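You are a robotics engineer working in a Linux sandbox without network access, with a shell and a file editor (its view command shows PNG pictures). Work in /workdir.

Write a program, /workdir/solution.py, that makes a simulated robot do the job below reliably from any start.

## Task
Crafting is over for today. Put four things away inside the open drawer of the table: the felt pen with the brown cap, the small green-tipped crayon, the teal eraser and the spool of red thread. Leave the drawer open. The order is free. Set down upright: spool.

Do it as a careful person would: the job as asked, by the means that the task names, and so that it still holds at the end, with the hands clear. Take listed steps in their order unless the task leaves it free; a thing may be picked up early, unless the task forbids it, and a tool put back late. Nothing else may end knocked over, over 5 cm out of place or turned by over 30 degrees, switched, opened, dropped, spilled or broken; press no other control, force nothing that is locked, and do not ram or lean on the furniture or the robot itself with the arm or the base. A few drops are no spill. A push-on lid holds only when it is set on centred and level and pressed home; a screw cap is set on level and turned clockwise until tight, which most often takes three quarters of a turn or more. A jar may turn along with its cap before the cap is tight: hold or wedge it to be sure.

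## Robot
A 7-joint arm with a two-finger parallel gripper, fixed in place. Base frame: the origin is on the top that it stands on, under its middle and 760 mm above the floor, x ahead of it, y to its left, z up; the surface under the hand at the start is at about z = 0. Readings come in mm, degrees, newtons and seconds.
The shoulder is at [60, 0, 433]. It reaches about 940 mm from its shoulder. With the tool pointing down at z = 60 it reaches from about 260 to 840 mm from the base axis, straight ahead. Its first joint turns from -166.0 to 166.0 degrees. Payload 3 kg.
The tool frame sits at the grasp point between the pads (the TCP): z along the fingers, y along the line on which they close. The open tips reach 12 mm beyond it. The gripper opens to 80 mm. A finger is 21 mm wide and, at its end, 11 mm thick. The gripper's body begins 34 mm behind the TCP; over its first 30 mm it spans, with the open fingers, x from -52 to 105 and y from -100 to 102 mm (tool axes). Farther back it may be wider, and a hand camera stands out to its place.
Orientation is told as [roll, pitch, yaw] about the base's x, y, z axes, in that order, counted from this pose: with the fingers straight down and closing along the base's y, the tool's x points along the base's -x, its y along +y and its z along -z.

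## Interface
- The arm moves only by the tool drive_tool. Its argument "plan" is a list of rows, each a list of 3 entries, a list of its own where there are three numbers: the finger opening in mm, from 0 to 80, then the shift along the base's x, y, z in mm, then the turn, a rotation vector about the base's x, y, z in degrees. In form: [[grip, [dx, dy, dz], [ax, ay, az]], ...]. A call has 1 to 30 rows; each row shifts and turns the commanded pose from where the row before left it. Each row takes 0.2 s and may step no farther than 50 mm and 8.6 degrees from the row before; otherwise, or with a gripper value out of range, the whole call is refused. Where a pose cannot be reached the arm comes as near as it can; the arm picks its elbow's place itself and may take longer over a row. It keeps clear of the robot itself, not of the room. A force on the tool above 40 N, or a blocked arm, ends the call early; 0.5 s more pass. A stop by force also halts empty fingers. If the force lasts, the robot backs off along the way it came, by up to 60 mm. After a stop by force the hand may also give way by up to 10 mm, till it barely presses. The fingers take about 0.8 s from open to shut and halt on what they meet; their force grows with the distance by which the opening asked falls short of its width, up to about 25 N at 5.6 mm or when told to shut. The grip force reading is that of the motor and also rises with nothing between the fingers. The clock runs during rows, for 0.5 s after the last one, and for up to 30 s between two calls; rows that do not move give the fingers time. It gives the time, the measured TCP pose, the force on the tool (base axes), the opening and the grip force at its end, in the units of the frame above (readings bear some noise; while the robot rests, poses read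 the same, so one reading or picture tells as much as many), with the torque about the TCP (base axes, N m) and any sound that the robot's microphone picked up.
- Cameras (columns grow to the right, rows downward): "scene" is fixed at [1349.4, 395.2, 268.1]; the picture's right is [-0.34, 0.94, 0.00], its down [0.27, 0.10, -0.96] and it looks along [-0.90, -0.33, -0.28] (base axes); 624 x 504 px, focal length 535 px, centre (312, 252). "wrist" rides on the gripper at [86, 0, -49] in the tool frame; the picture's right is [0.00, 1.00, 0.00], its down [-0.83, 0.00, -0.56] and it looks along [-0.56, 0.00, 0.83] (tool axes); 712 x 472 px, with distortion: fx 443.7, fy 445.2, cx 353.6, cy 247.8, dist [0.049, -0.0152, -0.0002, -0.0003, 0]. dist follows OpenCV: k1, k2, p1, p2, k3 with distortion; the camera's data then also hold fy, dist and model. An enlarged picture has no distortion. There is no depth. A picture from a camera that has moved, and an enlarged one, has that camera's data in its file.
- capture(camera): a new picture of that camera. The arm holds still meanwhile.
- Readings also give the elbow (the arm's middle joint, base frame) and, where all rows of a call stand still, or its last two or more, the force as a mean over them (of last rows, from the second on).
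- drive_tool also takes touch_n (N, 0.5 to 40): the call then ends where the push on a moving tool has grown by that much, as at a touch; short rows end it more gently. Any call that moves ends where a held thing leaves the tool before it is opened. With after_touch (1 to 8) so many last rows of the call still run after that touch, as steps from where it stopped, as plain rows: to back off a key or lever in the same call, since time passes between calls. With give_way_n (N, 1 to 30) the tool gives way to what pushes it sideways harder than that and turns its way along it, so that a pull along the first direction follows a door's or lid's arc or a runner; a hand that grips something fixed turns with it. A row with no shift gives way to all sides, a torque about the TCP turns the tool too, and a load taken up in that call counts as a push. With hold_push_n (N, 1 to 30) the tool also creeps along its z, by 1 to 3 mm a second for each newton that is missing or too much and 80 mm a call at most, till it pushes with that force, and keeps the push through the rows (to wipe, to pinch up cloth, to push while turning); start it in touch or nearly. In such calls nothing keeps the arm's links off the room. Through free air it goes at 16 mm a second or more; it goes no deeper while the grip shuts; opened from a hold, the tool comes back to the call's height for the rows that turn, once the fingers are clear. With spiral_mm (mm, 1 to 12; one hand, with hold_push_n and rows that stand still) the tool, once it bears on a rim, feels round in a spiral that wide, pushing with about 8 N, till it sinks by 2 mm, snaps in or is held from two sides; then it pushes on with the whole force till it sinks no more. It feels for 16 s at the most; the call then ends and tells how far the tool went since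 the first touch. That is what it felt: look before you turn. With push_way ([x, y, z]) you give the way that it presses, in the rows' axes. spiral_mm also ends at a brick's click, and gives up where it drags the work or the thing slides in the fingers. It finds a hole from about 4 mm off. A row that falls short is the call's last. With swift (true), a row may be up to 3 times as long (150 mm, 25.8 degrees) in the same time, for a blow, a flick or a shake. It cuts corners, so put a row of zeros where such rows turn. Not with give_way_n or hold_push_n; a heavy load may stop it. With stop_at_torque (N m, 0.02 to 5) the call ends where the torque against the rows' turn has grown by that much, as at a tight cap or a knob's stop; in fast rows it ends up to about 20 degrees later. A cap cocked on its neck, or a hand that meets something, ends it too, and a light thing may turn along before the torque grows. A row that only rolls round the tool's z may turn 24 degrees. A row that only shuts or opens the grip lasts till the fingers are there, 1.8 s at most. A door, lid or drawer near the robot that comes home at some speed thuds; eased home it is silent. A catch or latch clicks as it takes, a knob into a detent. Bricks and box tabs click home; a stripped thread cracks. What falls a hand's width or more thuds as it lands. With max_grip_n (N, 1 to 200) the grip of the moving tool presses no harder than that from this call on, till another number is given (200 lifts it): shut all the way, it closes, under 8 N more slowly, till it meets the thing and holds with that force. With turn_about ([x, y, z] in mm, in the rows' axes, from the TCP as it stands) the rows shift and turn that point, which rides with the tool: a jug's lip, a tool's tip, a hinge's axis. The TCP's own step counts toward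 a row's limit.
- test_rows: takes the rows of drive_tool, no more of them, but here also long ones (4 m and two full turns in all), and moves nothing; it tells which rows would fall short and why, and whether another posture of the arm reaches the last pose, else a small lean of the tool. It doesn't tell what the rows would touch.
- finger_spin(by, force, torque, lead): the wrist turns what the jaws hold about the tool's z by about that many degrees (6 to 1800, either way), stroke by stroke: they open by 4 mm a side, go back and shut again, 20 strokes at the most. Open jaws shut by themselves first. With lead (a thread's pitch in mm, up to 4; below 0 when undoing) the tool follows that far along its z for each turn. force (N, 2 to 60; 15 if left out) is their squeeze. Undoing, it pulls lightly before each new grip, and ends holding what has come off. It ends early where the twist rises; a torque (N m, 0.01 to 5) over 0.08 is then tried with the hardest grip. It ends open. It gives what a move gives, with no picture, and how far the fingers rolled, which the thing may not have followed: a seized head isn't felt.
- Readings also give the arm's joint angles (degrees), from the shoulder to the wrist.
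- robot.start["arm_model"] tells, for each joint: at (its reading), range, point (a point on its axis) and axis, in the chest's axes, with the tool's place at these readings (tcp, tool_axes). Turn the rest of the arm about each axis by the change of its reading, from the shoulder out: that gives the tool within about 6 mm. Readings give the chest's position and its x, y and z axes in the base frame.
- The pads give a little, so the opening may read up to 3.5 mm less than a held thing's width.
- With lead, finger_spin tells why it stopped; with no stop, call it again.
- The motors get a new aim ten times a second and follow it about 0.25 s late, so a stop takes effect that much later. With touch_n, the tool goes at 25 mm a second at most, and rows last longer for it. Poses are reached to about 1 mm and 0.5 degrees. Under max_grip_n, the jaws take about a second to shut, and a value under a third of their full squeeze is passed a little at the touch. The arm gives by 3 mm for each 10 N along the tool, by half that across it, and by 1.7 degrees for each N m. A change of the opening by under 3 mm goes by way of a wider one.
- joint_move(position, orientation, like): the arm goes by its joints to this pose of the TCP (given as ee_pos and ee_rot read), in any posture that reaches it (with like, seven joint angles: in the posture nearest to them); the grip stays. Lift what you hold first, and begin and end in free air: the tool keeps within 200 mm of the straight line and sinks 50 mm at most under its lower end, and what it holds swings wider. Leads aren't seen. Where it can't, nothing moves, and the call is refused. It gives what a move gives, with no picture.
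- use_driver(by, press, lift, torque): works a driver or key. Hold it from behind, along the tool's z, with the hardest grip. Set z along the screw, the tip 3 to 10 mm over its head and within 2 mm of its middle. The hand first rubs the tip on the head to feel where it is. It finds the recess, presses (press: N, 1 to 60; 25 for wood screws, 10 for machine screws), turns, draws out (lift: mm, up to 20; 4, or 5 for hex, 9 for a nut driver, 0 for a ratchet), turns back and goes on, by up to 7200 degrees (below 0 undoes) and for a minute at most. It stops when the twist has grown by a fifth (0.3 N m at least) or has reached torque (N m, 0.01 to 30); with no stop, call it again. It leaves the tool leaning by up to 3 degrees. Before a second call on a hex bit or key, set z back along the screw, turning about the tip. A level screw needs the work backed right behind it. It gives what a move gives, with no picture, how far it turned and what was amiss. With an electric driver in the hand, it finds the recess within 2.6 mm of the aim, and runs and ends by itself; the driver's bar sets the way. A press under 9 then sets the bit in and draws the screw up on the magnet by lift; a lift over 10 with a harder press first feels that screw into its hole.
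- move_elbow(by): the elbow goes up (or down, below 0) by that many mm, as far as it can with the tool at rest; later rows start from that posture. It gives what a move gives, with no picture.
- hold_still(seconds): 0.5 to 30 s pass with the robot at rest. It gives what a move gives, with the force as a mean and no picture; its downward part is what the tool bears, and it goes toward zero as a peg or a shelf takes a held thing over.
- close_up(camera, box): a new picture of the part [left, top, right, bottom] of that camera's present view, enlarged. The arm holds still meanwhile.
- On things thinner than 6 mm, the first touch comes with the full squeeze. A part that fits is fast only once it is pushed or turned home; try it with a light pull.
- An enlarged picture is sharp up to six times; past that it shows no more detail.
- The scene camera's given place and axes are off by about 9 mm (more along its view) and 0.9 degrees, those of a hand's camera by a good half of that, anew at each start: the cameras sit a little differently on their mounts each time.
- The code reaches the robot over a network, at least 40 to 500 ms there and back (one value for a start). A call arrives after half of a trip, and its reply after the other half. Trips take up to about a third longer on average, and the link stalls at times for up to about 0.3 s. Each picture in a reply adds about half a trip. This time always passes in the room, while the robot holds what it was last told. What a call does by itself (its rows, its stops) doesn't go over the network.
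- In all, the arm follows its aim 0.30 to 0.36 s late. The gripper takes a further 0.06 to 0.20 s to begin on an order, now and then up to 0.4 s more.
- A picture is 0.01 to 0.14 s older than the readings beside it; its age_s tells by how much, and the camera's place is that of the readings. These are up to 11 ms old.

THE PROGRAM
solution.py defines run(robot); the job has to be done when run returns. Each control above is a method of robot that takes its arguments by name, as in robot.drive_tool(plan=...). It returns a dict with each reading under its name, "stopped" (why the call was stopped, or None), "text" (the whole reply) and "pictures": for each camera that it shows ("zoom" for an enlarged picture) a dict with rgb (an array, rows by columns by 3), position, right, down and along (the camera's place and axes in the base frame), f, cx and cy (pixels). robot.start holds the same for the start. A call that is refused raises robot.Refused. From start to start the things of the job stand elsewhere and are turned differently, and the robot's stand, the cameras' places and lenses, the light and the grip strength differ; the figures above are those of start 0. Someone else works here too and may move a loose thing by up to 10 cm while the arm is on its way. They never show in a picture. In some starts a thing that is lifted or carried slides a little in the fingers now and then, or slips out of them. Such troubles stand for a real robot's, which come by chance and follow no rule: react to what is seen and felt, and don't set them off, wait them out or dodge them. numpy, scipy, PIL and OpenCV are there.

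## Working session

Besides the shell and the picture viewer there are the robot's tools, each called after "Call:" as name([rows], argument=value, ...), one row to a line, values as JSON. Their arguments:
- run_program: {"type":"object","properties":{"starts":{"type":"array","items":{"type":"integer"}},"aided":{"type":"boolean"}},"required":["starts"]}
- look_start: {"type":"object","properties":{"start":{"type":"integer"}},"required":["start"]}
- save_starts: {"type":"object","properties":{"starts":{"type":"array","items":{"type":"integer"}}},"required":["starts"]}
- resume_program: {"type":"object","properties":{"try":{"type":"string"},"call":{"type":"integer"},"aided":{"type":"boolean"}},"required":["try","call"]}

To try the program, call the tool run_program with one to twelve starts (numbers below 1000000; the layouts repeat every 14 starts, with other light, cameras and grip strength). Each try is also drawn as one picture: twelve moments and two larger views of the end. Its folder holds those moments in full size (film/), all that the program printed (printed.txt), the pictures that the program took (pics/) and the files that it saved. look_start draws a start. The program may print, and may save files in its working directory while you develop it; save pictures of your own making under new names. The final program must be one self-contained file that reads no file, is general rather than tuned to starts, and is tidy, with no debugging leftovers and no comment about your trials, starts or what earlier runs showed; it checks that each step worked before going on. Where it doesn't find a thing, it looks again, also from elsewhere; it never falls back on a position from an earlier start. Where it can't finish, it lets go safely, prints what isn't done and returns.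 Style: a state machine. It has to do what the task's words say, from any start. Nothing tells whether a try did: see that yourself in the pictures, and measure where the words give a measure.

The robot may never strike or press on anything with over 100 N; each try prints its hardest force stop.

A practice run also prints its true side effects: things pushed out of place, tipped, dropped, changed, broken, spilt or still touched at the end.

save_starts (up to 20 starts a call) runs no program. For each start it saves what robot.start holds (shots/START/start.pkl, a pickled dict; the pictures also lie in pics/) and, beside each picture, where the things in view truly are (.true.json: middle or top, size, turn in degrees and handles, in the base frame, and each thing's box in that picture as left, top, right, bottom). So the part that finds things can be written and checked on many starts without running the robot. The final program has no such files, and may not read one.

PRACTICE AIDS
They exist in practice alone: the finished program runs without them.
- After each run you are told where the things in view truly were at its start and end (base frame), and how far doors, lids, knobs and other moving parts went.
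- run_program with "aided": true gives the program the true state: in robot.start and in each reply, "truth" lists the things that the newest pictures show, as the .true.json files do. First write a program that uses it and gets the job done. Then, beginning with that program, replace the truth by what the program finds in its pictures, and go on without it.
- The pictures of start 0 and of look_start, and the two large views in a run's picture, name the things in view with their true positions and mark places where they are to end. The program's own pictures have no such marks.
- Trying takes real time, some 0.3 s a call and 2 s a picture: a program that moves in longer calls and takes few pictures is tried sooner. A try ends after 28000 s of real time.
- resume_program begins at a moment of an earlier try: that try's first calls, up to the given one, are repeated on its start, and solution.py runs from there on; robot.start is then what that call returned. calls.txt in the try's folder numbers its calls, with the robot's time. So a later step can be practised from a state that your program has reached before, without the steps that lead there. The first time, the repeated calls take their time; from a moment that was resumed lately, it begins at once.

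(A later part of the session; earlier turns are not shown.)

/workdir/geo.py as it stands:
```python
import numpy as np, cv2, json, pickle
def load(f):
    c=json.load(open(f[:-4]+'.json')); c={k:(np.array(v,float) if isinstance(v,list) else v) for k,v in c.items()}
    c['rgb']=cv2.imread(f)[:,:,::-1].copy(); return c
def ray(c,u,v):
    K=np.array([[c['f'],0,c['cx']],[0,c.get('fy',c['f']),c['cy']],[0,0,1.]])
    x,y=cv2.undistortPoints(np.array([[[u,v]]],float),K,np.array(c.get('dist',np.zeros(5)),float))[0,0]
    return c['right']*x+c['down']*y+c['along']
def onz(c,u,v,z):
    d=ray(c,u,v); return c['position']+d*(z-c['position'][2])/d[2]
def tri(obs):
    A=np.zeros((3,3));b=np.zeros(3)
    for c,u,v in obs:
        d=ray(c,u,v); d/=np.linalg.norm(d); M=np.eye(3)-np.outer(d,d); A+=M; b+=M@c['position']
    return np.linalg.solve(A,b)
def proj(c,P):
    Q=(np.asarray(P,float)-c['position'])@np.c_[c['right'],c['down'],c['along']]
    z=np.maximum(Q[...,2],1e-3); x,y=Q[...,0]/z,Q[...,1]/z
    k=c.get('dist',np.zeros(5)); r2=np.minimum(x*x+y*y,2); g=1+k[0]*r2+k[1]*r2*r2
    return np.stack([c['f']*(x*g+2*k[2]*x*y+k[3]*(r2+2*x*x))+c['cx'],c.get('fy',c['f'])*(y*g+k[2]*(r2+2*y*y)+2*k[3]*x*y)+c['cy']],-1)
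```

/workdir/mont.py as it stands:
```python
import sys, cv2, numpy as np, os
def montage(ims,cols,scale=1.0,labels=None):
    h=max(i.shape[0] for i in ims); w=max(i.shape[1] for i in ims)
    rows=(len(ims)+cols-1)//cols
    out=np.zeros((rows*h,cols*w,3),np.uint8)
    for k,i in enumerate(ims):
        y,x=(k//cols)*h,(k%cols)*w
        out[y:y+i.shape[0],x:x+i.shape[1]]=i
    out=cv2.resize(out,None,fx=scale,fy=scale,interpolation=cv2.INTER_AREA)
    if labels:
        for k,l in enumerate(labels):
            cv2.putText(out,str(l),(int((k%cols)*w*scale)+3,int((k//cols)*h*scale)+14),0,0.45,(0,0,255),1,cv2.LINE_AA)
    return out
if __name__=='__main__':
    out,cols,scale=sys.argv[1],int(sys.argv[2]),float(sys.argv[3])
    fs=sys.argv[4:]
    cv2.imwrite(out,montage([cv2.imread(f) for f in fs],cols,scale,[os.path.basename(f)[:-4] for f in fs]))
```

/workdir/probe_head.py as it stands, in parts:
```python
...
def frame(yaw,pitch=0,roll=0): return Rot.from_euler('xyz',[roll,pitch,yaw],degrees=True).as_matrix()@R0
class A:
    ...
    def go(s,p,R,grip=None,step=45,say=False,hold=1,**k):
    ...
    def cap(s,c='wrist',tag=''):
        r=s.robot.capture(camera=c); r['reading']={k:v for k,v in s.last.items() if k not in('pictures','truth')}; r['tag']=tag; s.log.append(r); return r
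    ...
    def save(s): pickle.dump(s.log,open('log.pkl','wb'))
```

```bash
cd /workdir; cut -c1-230 runs/005_start0/printed.txt | head -52; P=runs/005_start0/pics; python3 mont.py viz/a.png 5 0.5 $(ls $P/*.png | tail -n +3 | head -30)
```

```text
== felt pen -37.30394827798344
t 6.2 want [ 275.9 -243.5   35. ] got [276.8, -242.6, 33.6] [0.1, 0.2, -37.3] F [0.6, 0.3, -0.5] w 26.1 0.1 None
t 8.6 want [ 275.9 -243.5   24. ] got [276.3, -243.5, 28.8] [0.2, 0.2, -37.2] F [-0.4, 0.3, 0.8] w 26.1 0.4 stopped in row 9: the force on the tool changed by as much as was asked; the commanded pose now lies on the row's line, as

t 9.8 want [ 276.3 -243.5   30.8] got [276.1, -243.8, 30.9] [0.1, 0.2, -37.2] F [-0.4, 0.1, -0.5] w 26.1 0.0 None
t 11.4 want [ 276.3 -243.5   30.8] got [276.2, -243.8, 30.8] [0.1, 0.2, -37.2] F [-0.2, 1.1, 0.2] w 7.7 24.4 None
t 13.1 want [ 275.9 -243.5   90. ] got [276.4, -244.1, 90.6] [0.1, 0.2, -37.3] F [-0.3, -0.2, -0.1] w 7.7 25.1 None
t 18.8 want [610 220  90] got [608.3, 220.1, 88.9] [-0.1, 0.1, 89.6] F [0.7, -0.6, 0.0] w 7.7 25.2 None
t 21.4 want [610 220 -91] got [609.5, 221.4, -58.4] [-0.1, 0.3, 90.0] F [-0.2, 0.1, 0.3] w 7.7 24.9 stopped in row 11: the force on the tool passed its limit at 40 N (the readings are from after the stop); the commanded pose is no
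t 23.9 want [ 610  220 -105] got [610.0, 221.3, -60.2] [-0.1, 0.5, 90.0] F [0.6, 2.4, -0.7] w 7.7 25.1 stopped in row 4: the force on the tool changed by as much as was asked; the commanded pose now lies on the row's line, as far 
t 25.4 want [610.  221.3 -60.2] got [609.9, 220.8, -59.5] [0.0, 0.6, 89.9] F [-0.3, 0.9, 0.5] w 19.8 0.0 None
[('felt pen', [610.0, 231.0, -108.0], 0.0, 91), ('table left drawer', None, 180.0, None), ('crayon', [613.0, 51.0, 4.0], -107.0, 0), ('eraser', [464.0, -14.0, 6.0], -117.0, 0), ('thread spool', [521.0, 40.0, 22.0], 30.0, 0), ('lef
== crayon 73.0
t 31.5 want [613.  51.  18.] got [612.0, 49.5, 17.6] [0.0, 0.2, 73.1] F [0.2, 0.7, 0.1] w 26.0 0.1 None
t 34.2 want [613.  51.   8.] got [612.8, 50.8, 12.3] [0.0, 0.2, 73.1] F [-0.4, -0.5, 0.3] w 26.0 0.1 stopped in row 10: the force on the tool changed by as much as was asked; the commanded pose now lies on the row's line, as far a
clock: 34.2
ee_pos: [612.8, 50.8, 12.3]
ee_rot: [0.0, 0.2, 73.1]
contact_force: [-0.4, -0.5, 0.3]
ft_torque: [0.02, 0.02, 0.0]
gripper_width: 26.0
grasp_force: 0.1
joint angles: [5.5, 50.1, -0.2, 116.0, 0.1, 13.9, -67.8]
elbow: [353.8, 29.2, 571.2]
joints allow a turn about the tool's z of: [230.0, -180.0]
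chest position: [0.0, 0.1, 433.0]
chest axes: [[1.0, 0.0, 0.0], [0.0, 1.0, 0.0], [0.0, 0.0, 1.0]]
stops so far: 1, the hardest at 40 N
stopped in row 10: the force on the tool changed by as much as was asked; the commanded pose now lies on the row's line, as far along as the tool got
t 35.3 want [612.8  50.8  13.3] got [613.0, 50.7, 13.0] [0.0, 0.2, 73.1] F [-0.2, -0.4, -0.3] w 26.0 0.0 None
t 36.8 want [612.8  50.8  13.3] got [613.0, 50.7, 13.0] [0.0, 0.2, 73.1] F [-0.2, 0.0, 0.4] w 0.0 19.8 None
t 38.7 want [613.  51.  90.] got [613.0, 51.6, 91.0] [0.0, 0.2, 73.1] F [-0.5, -0.3, 0.0] w 0.0 19.7 None
t 41.0 want [640 190  90] got [639.9, 189.5, 92.0] [0.2, 0.4, 90.0] F [-0.2, -0.3, 0.2] w 0.0 19.7 None
t 43.5 want [640 190 -92] got [640.9, 191.0, -49.8] [0.1, 0.5, 89.9] F [-0.8, -0.2, 3.0] w 0.0 0.2 stopped in row 10: the force on the tool passed its limit at 40 N (the readings are from after the stop); the commanded pose is now
t 46.0 want [ 640  190 -106] got [640.8, 190.8, -50.1] [0.0, 0.7, 89.9] F [-0.5, -0.3, 0.4] w 0.0 0.2 stopped in row 3: the force on the tool changed by as much as was asked; the commanded pose now lies on the row's line, as far a
t 47.5 want [640.8 190.8 -50.1] got [640.8, 190.9, -50.1] [0.0, 0.7, 89.9] F [-0.2, 0.1, 0.0] w 12.3 0.1 None
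[('felt pen', [610.0, 231.0, -108.0], 0.0, 91), ('table left drawer', None, 180.0, None), ('crayon', [688.0, 40.0, 4.0], -100.0, 98), ('eraser', [464.0, -14.0, 6.0], -117.0, 0), ('thread spool', [521.0, 40.0, 22.0], 30.0, 0), ('le
== eraser 63.0
t 53.6 want [464.  -14.   18.5] got [463.6, -15.2, 18.8] [0.3, 0.5, 63.0] F [-0.1, 0.0, -0.2] w 39.8 0.2 None
t 55.9 want [464. -14.   8.] got [464.6, -13.7, 12.1] [0.2, 0.5, 63.0] F [0.5, 0.8, 0.4] w 39.8 0.1 stopped in row 9: the force on the tool changed by as much as was asked; the commanded pose now lies on the row's line, as far alo

t 57.0 want [464.6 -13.7  13.6] got [464.4, -13.8, 13.3] [0.2, 0.5, 63.0] F [0.1, -0.1, 0.4] w 39.8 0.2 None
t 58.7 want [464.6 -13.7  13.6] got [465.0, -14.7, 13.0] [0.2, 0.5, 63.0] F [1.4, 0.1, 0.3] w 20.9 25.3 None
t 60.7 want [464. -14.  90.] got [463.8, -14.7, 90.1] [0.2, 0.5, 63.0] F [0.1, -0.3, -0.8] w 20.9 25.7 None
t 64.1 want [680 190  90] got [679.0, 190.1, 90.3] [0.2, 0.4, 90.0] F [-0.4, 0.5, 0.1] w 20.9 25.4 None
t 66.7 want [680.  190.  -91.5] got [681.9, 189.2, -52.0] [-0.2, 1.9, 89.6] F [-0.1, -0.3, 1.5] w 20.9 25.4 stopped in row 10: the force on the tool passed its limit at 40 N (the readings are from after the stop); the commanded po
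t 69.3 want [ 680.   190.  -105.5] got [681.9, 189.0, -52.5] [-0.2, 2.2, 89.5] F [1.0, -0.4, 0.8] w 20.9 25.0 stopped in row 4: the force on the tool changed by as much as was asked; the commanded pose now lies on the row's line, 
t 70.8 want [681.9 189.  -52.5] got [681.6, 189.6, -51.9] [0.0, 1.8, 89.5] F [0.7, -1.2, 1.4] w 33.0 0.0 None
[('felt pen', [610.0, 231.0, -108.0], 0.0, 91), ('table left drawer', None, 180.0, None), ('crayon', [688.0, 40.0, 4.0], -100.0, 98), ('eraser', [682.0, 189.0, -107.0], -91.0, 0), ('thread spool', [521.0, 40.0, 22.0], 30.0, 0), ('
== thread spool 90
t 76.5 want [521.  40.  37.] got [519.2, 42.0, 35.4] [0.0, 1.7, 89.5] F [0.3, 0.7, 0.0] w 49.8 0.0 None
t 77.7 want [521.  40.  32.] got [520.4, 41.5, 30.9] [0.0, 1.7, 89.5] F [-0.1, 0.4, -0.2] w 49.8 0.1 None
```

View /workdir/viz/a.png

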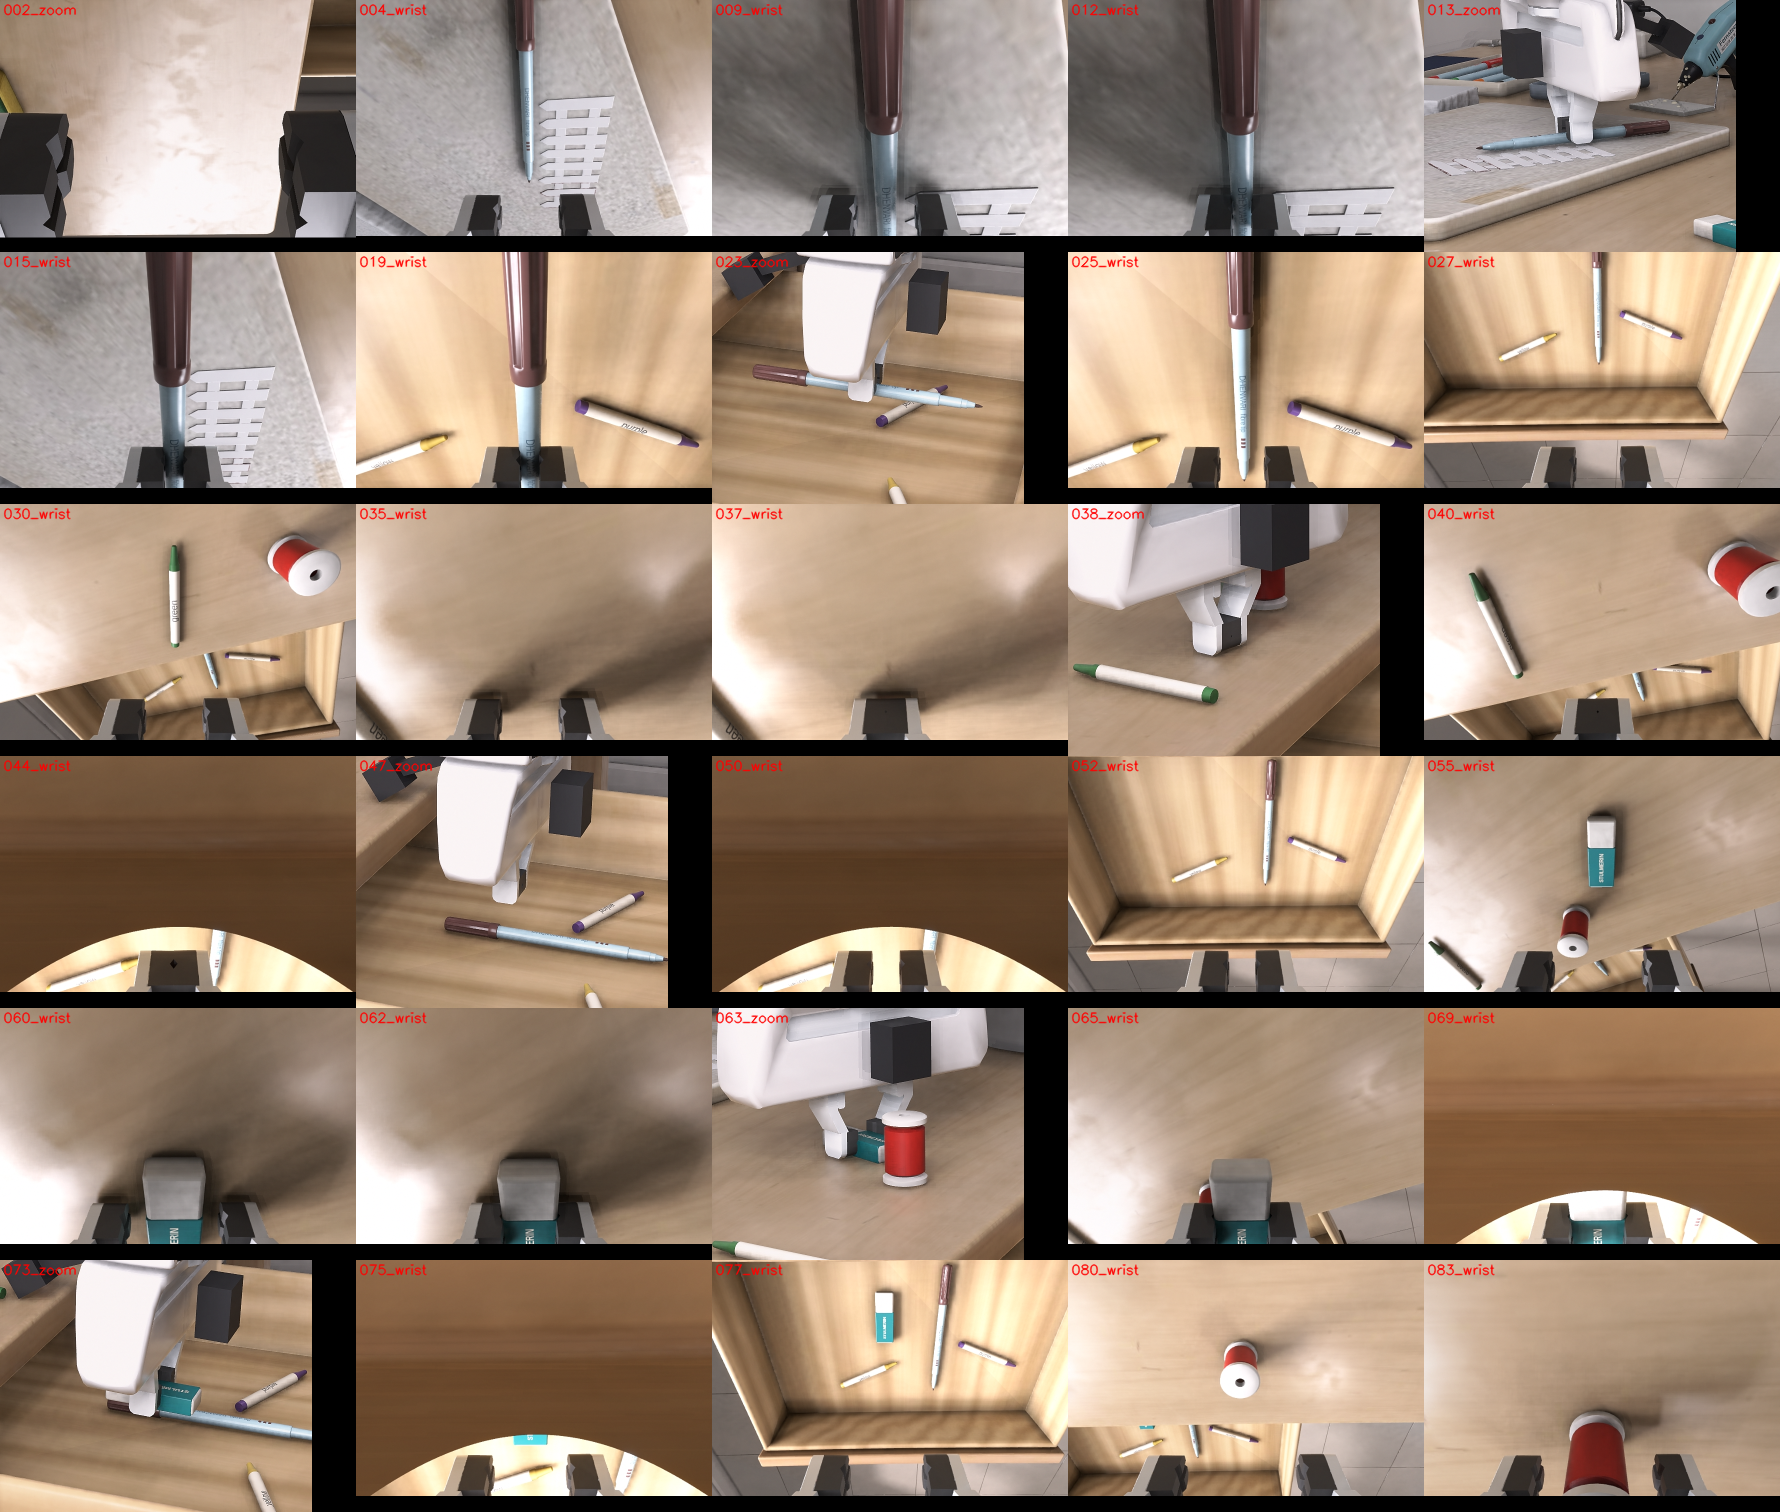

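```bash
cd /workdir; cat probe_head.py > solution.py; cat >> solution.py <<'E'
def run(robot):
    a=A(robot); a.grip=0
    def view(cam,yaw,pitch,roll=0):
        R=frame(yaw,pitch,roll); a.go(np.array(cam)-R@[86,0,-49],R,say=True); a.cap()
    view([400,50,500],20,0)
    a.cap('scene')
    view([400,50,550],90,-20)
    view([400,-100,550],100,-20)
    view([250,-200,550],70,-20)
    a.save()
E
```

```text
(no output)
```

Call:
run_program(starts=[11], aided=true)

```text
start 11: the program ran to its end; ended at 10 s after 9 calls; force stops 0; side effects: none; picture: runs/006_start11/film.png
truly, at the start (base frame, mm): felt pen middle [613.0, 251.0, 21.0], turned 53.0 degrees; table left drawer top [250.0, -200.0, -113.0], turned 0.0 degrees; crayon middle [552.0, 116.0, 4.0], turned -3.0 degrees; eraser middle [334.0, 57.0, 6.0], turned -40.0 degrees; thread spool middle [544.0, 71.0, 22.0], turned 95.0 degrees; card fence middle [550.0, 250.0, 16.0], turned -36.0 degrees; bamboo board middle [566.0, 311.0, 8.0], turned -7.0 degrees; pen cap middle [676.0, 204.0, 22.0], turned 53.0 degrees; art brush middle [133.0, 262.0, 5.0], turned 4.0 degrees; art brush middle [145.0, 292.0, 5.0], turned 1.0 degrees; foam egg middle [335.0, 502.0, 27.0], turned -70.0 degrees
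truly, at the end (base frame, mm): felt pen middle [613.0, 251.0, 21.0], turned 53.0 degrees; table left drawer top [250.0, -200.0, -113.0], turned 0.0 degrees; crayon middle [552.0, 116.0, 4.0], turned -3.0 degrees; eraser middle [334.0, 57.0, 6.0], turned -40.0 degrees; thread spool middle [544.0, 71.0, 22.0], turned 95.0 degrees
t 2.0 want [480.8  79.4 451. ] got [480.8, 80.3, 450.2] [-0.2, 0.1, 20.1] F [-0.3, 0.0, -1.0] w 0.0 17.1 None
t 5.4 want [400.  147.6 533.4] got [399.4, 146.6, 532.5] [0.0, -20.1, 90.0] F [0.4, -0.2, -0.4] w 0.0 16.7 None
t 7.4 want [383.1  -3.9 533.4] got [382.6, -5.0, 533.1] [0.1, -20.1, 100.0] F [0.3, 0.3, 0.1] w 0.0 17.0 None
t 9.4 want [ 283.4 -108.3  533.4] got [282.8, -108.9, 533.1] [-0.1, -19.8, 70.1] F [-0.3, 0.2, 0.3] w 0.0 16.9 None
```

```bash
cd /workdir; P=$(ls -d runs/*start11 | tail -1)/pics; ls $P; python3 mont.py viz/a.png 2 1 $(ls $P/*.png | tail -n 4)
```

```text
000_scene.json
000_scene.png
000_wrist.json
000_wrist.png
002_wrist.json
002_wrist.png
003_scene.json
003_scene.png
005_wrist.json
005_wrist.png
008_wrist.json
008_wrist.png
010_wrist.json
010_wrist.png
```

View /workdir/viz/a.png

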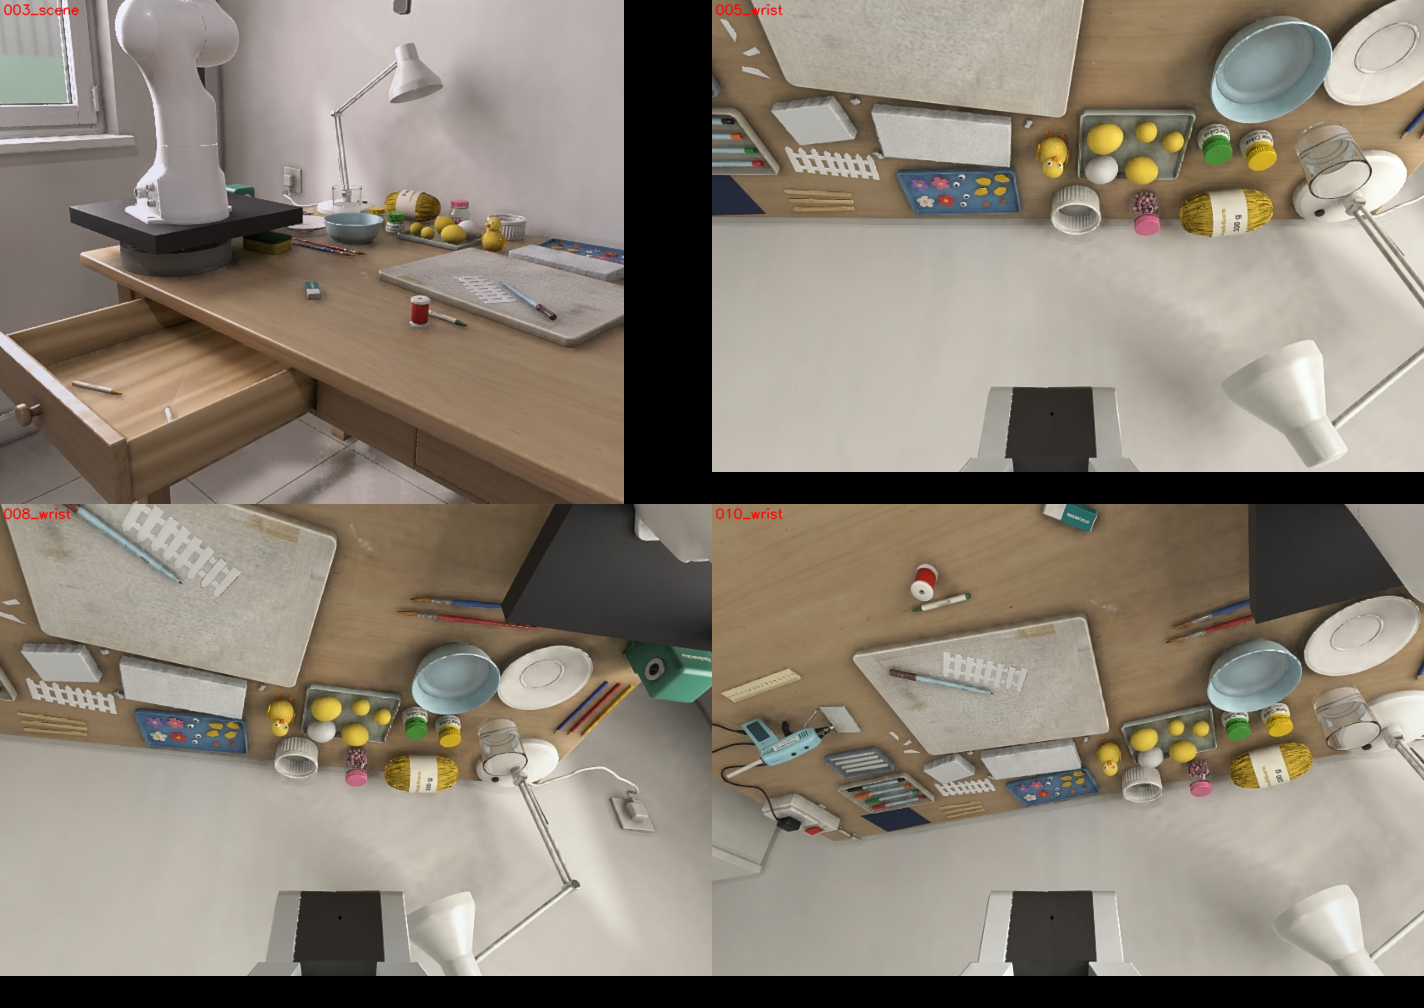

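```bash
cd /workdir; python3 - <<'E'
from geo import *
np.set_printoptions(precision=0,suppress=True)
P='runs/006_start11/pics/'
s,a,b,c=[load(P+f) for f in('003_scene.png','005_wrist.png','008_wrist.png','010_wrist.png')]
print('shade',tri([(s,416,93),(a,560,365),(b,440,405),(c,597,402)]),'top',tri([(s,405,45),(a,615,458)]))
print('wall',onz(a,100,217,0),onz(a,400,222,0))
E
```

```text
shade [140. 597. 340.] top [140. 552. 458.]
wall [884. 713.   0.] [309. 728.   0.]
```

```bash
cd /workdir; mkdir -p src; cat > src/10_head.py <<'E'
"""Put the felt pen, the green crayon, the eraser and the spool away in the open drawer.

The hand camera surveys the table, calibrates itself on what it sees and finds the drawer
and the things by fitting their shapes. A state machine then moves one thing at a time,
looks after every step, and ends with a look into the drawer.

Lengths are in mm and angles in degrees. A hand pose is [x, y, z, yaw, tilt x, tilt y].
"""
import itertools
from dataclasses import dataclass, replace

import cv2
import numpy as np
from scipy.optimize import least_squares
from scipy.spatial.transform import Rotation

# The robot
TOOL_DOWN = np.diag([-1.0, 1.0, -1.0])
SHOULDER = np.array([60.0, 0.0, 433.0])
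WRIST_BACK, WRIST_ASIDE = 207.0, 88.0
STRETCH = (232.0, 710.0)
ROLL = (-105.0, 195.0)
FINGER_TIP = 12.0
CAMERA_AT = np.array([86.0, 0.0, -49.0])
CAMERA_AXES = np.array([[0.0, -0.827, -0.562], [1.0, 0.0, 0.0], [0.0, -0.562, 0.827]])

# The furniture
ROOM_FLOOR = -760.0
TABLE_THICK = 26.0
DRAWER_FLOOR, DRAWER_RIM, PANEL_TOP = -113.0, -40.0, -30.0
DRAWER_HALF, WALL, PANEL, PANEL_HALF = 195.0, 10.0, 19.0, 214.0

UP = np.array([0.0, 0.0, 1.0])


# ---------------------------------------------------------------- geometry

def heading(angle):
    """Level unit vector(s) at this angle from the base's x."""
    a = np.radians(angle)
    return np.stack([np.cos(a), np.sin(a), np.zeros_like(a)], -1)


def bearing(vector):
    vector = np.asarray(vector)
    return np.degrees(np.arctan2(vector[..., 1], vector[..., 0]))


def azimuth(point):
    return bearing(np.asarray(point)[..., :2] - SHOULDER[:2])


def wrapped(angle, low=-180.0):
    return (angle - low) % 360.0 + low


def length(vectors):
    return np.linalg.norm(vectors, axis=-1)


def turn(rotation_vector):
    return Rotation.from_rotvec(np.asarray(rotation_vector, float), degrees=True).as_matrix()


def grid(*axes):
    """All combinations of the values, one in each row."""
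    return np.stack(np.meshgrid(*axes, indexing="ij"), -1).reshape(-1, len(axes)).astype(float)


def span(low, high, step):
    return np.linspace(low, high, int(np.ceil((high - low) / step)) + 1)


def attitude(pose):
    """The tool's axes, as columns, for one pose or many."""
    pose = np.asarray(pose, float)
    tilt = np.concatenate([pose[..., 4:6], np.zeros_like(pose[..., :1])], -1)
    return turn(tilt) @ turn(pose[..., 3:4] * UP) @ TOOL_DOWN


def pose_of(position, axes):
    """The pose(s) with this position and these tool axes, the yaw wound as the wrist has it."""
    pivot = np.cross(-UP, axes[..., 2])
    sine = np.maximum(length(pivot), 1e-9)
    tilt = pivot * (np.degrees(np.arctan2(sine, -axes[..., 2, 2])) / sine)[..., None]
    yaw = bearing(-(turn(-tilt) @ axes)[..., 0])
    yaw = azimuth(position) + wrapped(yaw - azimuth(position), sum(ROLL) / 2 - 180)
    return np.concatenate([position, yaw[..., None], tilt[..., :2]], -1)


def raised(pose, by):
    return pose + np.array([0, 0, by, 0, 0, 0])


def wrist_of(pose, axes):
    """Where the forearm meets the wrist."""
    along = axes[..., 2]
    hub = pose[..., :3] - WRIST_BACK * along
    inward = SHOULDER - hub
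    inward = inward - along * np.sum(inward * along, -1, keepdims=True)
    return hub + WRIST_ASIDE * inward / length(inward)[..., None]


def in_reach(pose, axes):
    stretch = length(wrist_of(pose, axes) - SHOULDER)
    roll = pose[..., 3] - azimuth(pose)
    return ((stretch > STRETCH[0]) & (stretch < STRETCH[1]) & (roll > ROLL[0]) & (roll < ROLL[1])
            & (np.abs(azimuth(pose)) < 125))


def brought_in_reach(poses):
    """The poses, shifted towards or away from the robot as far as the arm needs it."""
    poses = np.array(poses, float)
    arm = wrist_of(poses, attitude(poses)) - SHOULDER
    near, far = (np.sqrt(np.maximum(limit ** 2 - arm[..., 2] ** 2, 0)) for limit in STRETCH)
    out = heading(azimuth(poses))
    now = np.sum(arm * out, -1)
    poses[..., :3] += out * (np.clip(now, near, far) - now)[..., None]
    return poses


def straight(a, b, step, turn_step=7.0):
    """Poses along the line from a (left out) to b."""
    count = max(length(b[:3] - a[:3]) / step, (abs(b[3] - a[3]) + length(b[4:] - a[4:])) / turn_step)
    return np.linspace(a, b, int(count) + 2)[1:]


def swept(a, b, step, turn_step=7.0):
    """Poses from a (left out) to b on a curve round the robot."""
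    ends = np.array([a, b])
    angle, radius = azimuth(ends), length(ends[:, :2] - SHOULDER[:2])
    way = length(np.array([np.radians(np.ptp(angle)) * radius.max(), np.ptp(radius), b[2] - a[2]]))
    count = max(way / step, (abs(b[3] - a[3]) + length(b[4:] - a[4:])) / turn_step)
    poses = np.linspace(a, b, int(count) + 2)
    poses[:, :2] = (SHOULDER + heading(np.linspace(*angle, len(poses)))
                    * np.linspace(*radius, len(poses))[:, None])[:, :2]
    poses[:-1] = brought_in_reach(poses[:-1])
    return poses[1:]
E
cat > src/20_arm.py <<'E'


# ---------------------------------------------------------------- the arm

class Arm:
    """Moves the hand along poses and keeps the newest readings."""

    def __init__(self, robot):
        self.robot = robot
        self.reading = robot.start
        self.aim = self.pose
        self.grip = float(np.clip(self.width, 0, 80))

    @property
    def pose(self):
        axes = Rotation.from_euler("xyz", self.reading["ee_rot"], degrees=True).as_matrix()
        return pose_of(np.array(self.reading["ee_pos"], float), axes @ TOOL_DOWN)

    @property
    def width(self):
        return float(self.reading["gripper_width"])

    def rows(self, poses):
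        """The plan that leads through the poses, with steps that are too long split up."""
        path = [self.aim]
        for pose in poses:
            path.extend(straight(path[-1], pose, 49.0, 8.4))
        path = np.array(path)
        axes = attitude(path)
        turns = Rotation.from_matrix(axes[1:] @ axes[:-1].swapaxes(1, 2)).as_rotvec(degrees=True)
        shifts = np.diff(path[:, :3], axis=0)
        return [[self.grip, s.tolist(), t.tolist()] for s, t in zip(shifts, turns)], path[1:]

    def follow(self, poses, grip=None, touch=None):
        """Goes through the poses. False if the arm was stopped or fell short."""
        if grip is not None:
            self.grip = float(np.clip(grip, 0, 80))
        plan, path = self.rows(poses)
        options = {} if touch is None else {"touch_n": touch}
        for first in range(0, len(plan), 30):
            self.reading = self.robot.drive_tool(plan=plan[first:first + 30], **options)
            self.aim = path[first:first + 30][-1]
            if self.reading["stopped"] or length(self.pose[:3] - self.aim[:3]) > 8:
                self.aim = self.pose
                return False
        return True

    def set_grip(self, opening):
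        self.follow([self.aim], grip=opening)

    def can_follow(self, poses):
        """Asks the robot whether it reaches all of the poses."""
        chosen = np.unique(np.linspace(0, len(poses) - 1, 29).round().astype(int))
        path = np.vstack([self.aim, np.asarray(poses)[chosen]])
        axes = attitude(path)
        turns = Rotation.from_matrix(axes[1:] @ axes[:-1].swapaxes(1, 2)).as_rotvec(degrees=True)
        shifts = np.diff(path[:, :3], axis=0)
        answer = self.robot.test_rows(plan=[[self.grip, s.tolist(), t.tolist()] for s, t in zip(shifts, turns)])
        return "row" not in str(answer.get("would fall short", ""))
E
cat > src/collect.py <<'E'


import pickle
def run(robot):
    arm=Arm(robot); log=[]
    def snap(tag):
        r=robot.capture(camera='wrist'); log.append(dict(tag=tag,pic=r['pictures']['wrist'],truth=r.get('truth'),pose=arm.pose,width=arm.width))
        for t in r['truth']:
            if t['name']!='crayon' or t['centre'][2]>-50: T[t['name']]=t
    T={}
    for t in robot.start['truth'][::-1]: T[t['name']]=t
    def go(p,grip=None):
        ok=arm.follow(swept(arm.aim,p,45),grip)
        if not ok: print('short',np.round(p),np.round(arm.pose),arm.reading['stopped'])
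    def survey(az,k):
        pitch=(28,8)[k%2]
        return pose_of(SHOULDER*[1,1,0]+380*heading(az)+430*UP,turn(az*UP)@turn([0,pitch,0])@TOOL_DOWN)
    def look(target,yaw,dist,pitch):
        c=grid(np.arange(-180,180,15),[0,-10,10,20,30,40],[0,30,60,120])
        ax=turn((yaw+c[:,:1])*UP)@turn(c[:,1:2]*[0,1,0])@TOOL_DOWN
        p=pose_of(target-(dist+c[:,2:])*(ax@CAMERA_AXES)[...,2]-ax@CAMERA_AT,ax)
        cost=abs(c[:,0])/30+abs(c[:,1]-pitch)/10+c[:,2]/40+1e3*~in_reach(p,ax)+1e3*(p[:,2]<85)+1e3*((length(p[:,:2]-SHOULDER[:2])<260)&(p[:,2]<200))
        return p[np.argmin(cost)]
    az0=azimuth(arm.aim)
    go(survey(az0,0),0)
    azs=np.arange(-110,111,22.); 
    if az0>0: azs=azs[::-1]
    for k,az in enumerate(azs):
        go(survey(az,k)); snap('survey')
    d=T['table left drawer']; out=heading(d['yaw']-90.)
    c=np.array(d['top'])+33*out
    go(survey(azimuth(c),0))
    for yaw,pitch in ((d['yaw']-90,20),(d['yaw']+90,20)):
        go(look(c,yaw,440,pitch)); snap('drawer')
    for n in ('thread spool','eraser','crayon','felt pen'):
        t=T[n]; c=np.array(t['centre']); yaw=t['yaw']+(90 if n=='felt pen' else 0)
        yaw=azimuth(c)+(yaw-azimuth(c)+45)%180-45
        go(look(c,yaw+(60 if yaw-azimuth(c)<45 else -60),250,20),0); snap('a '+n)
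        go(look(c,yaw,190,0),40); snap('b '+n)
    pickle.dump(log,open('log.pkl','wb'))
E
cat src/10_head.py src/20_arm.py src/collect.py > solution.py; python3 -c "import solution"
```

```text
(no output)
```

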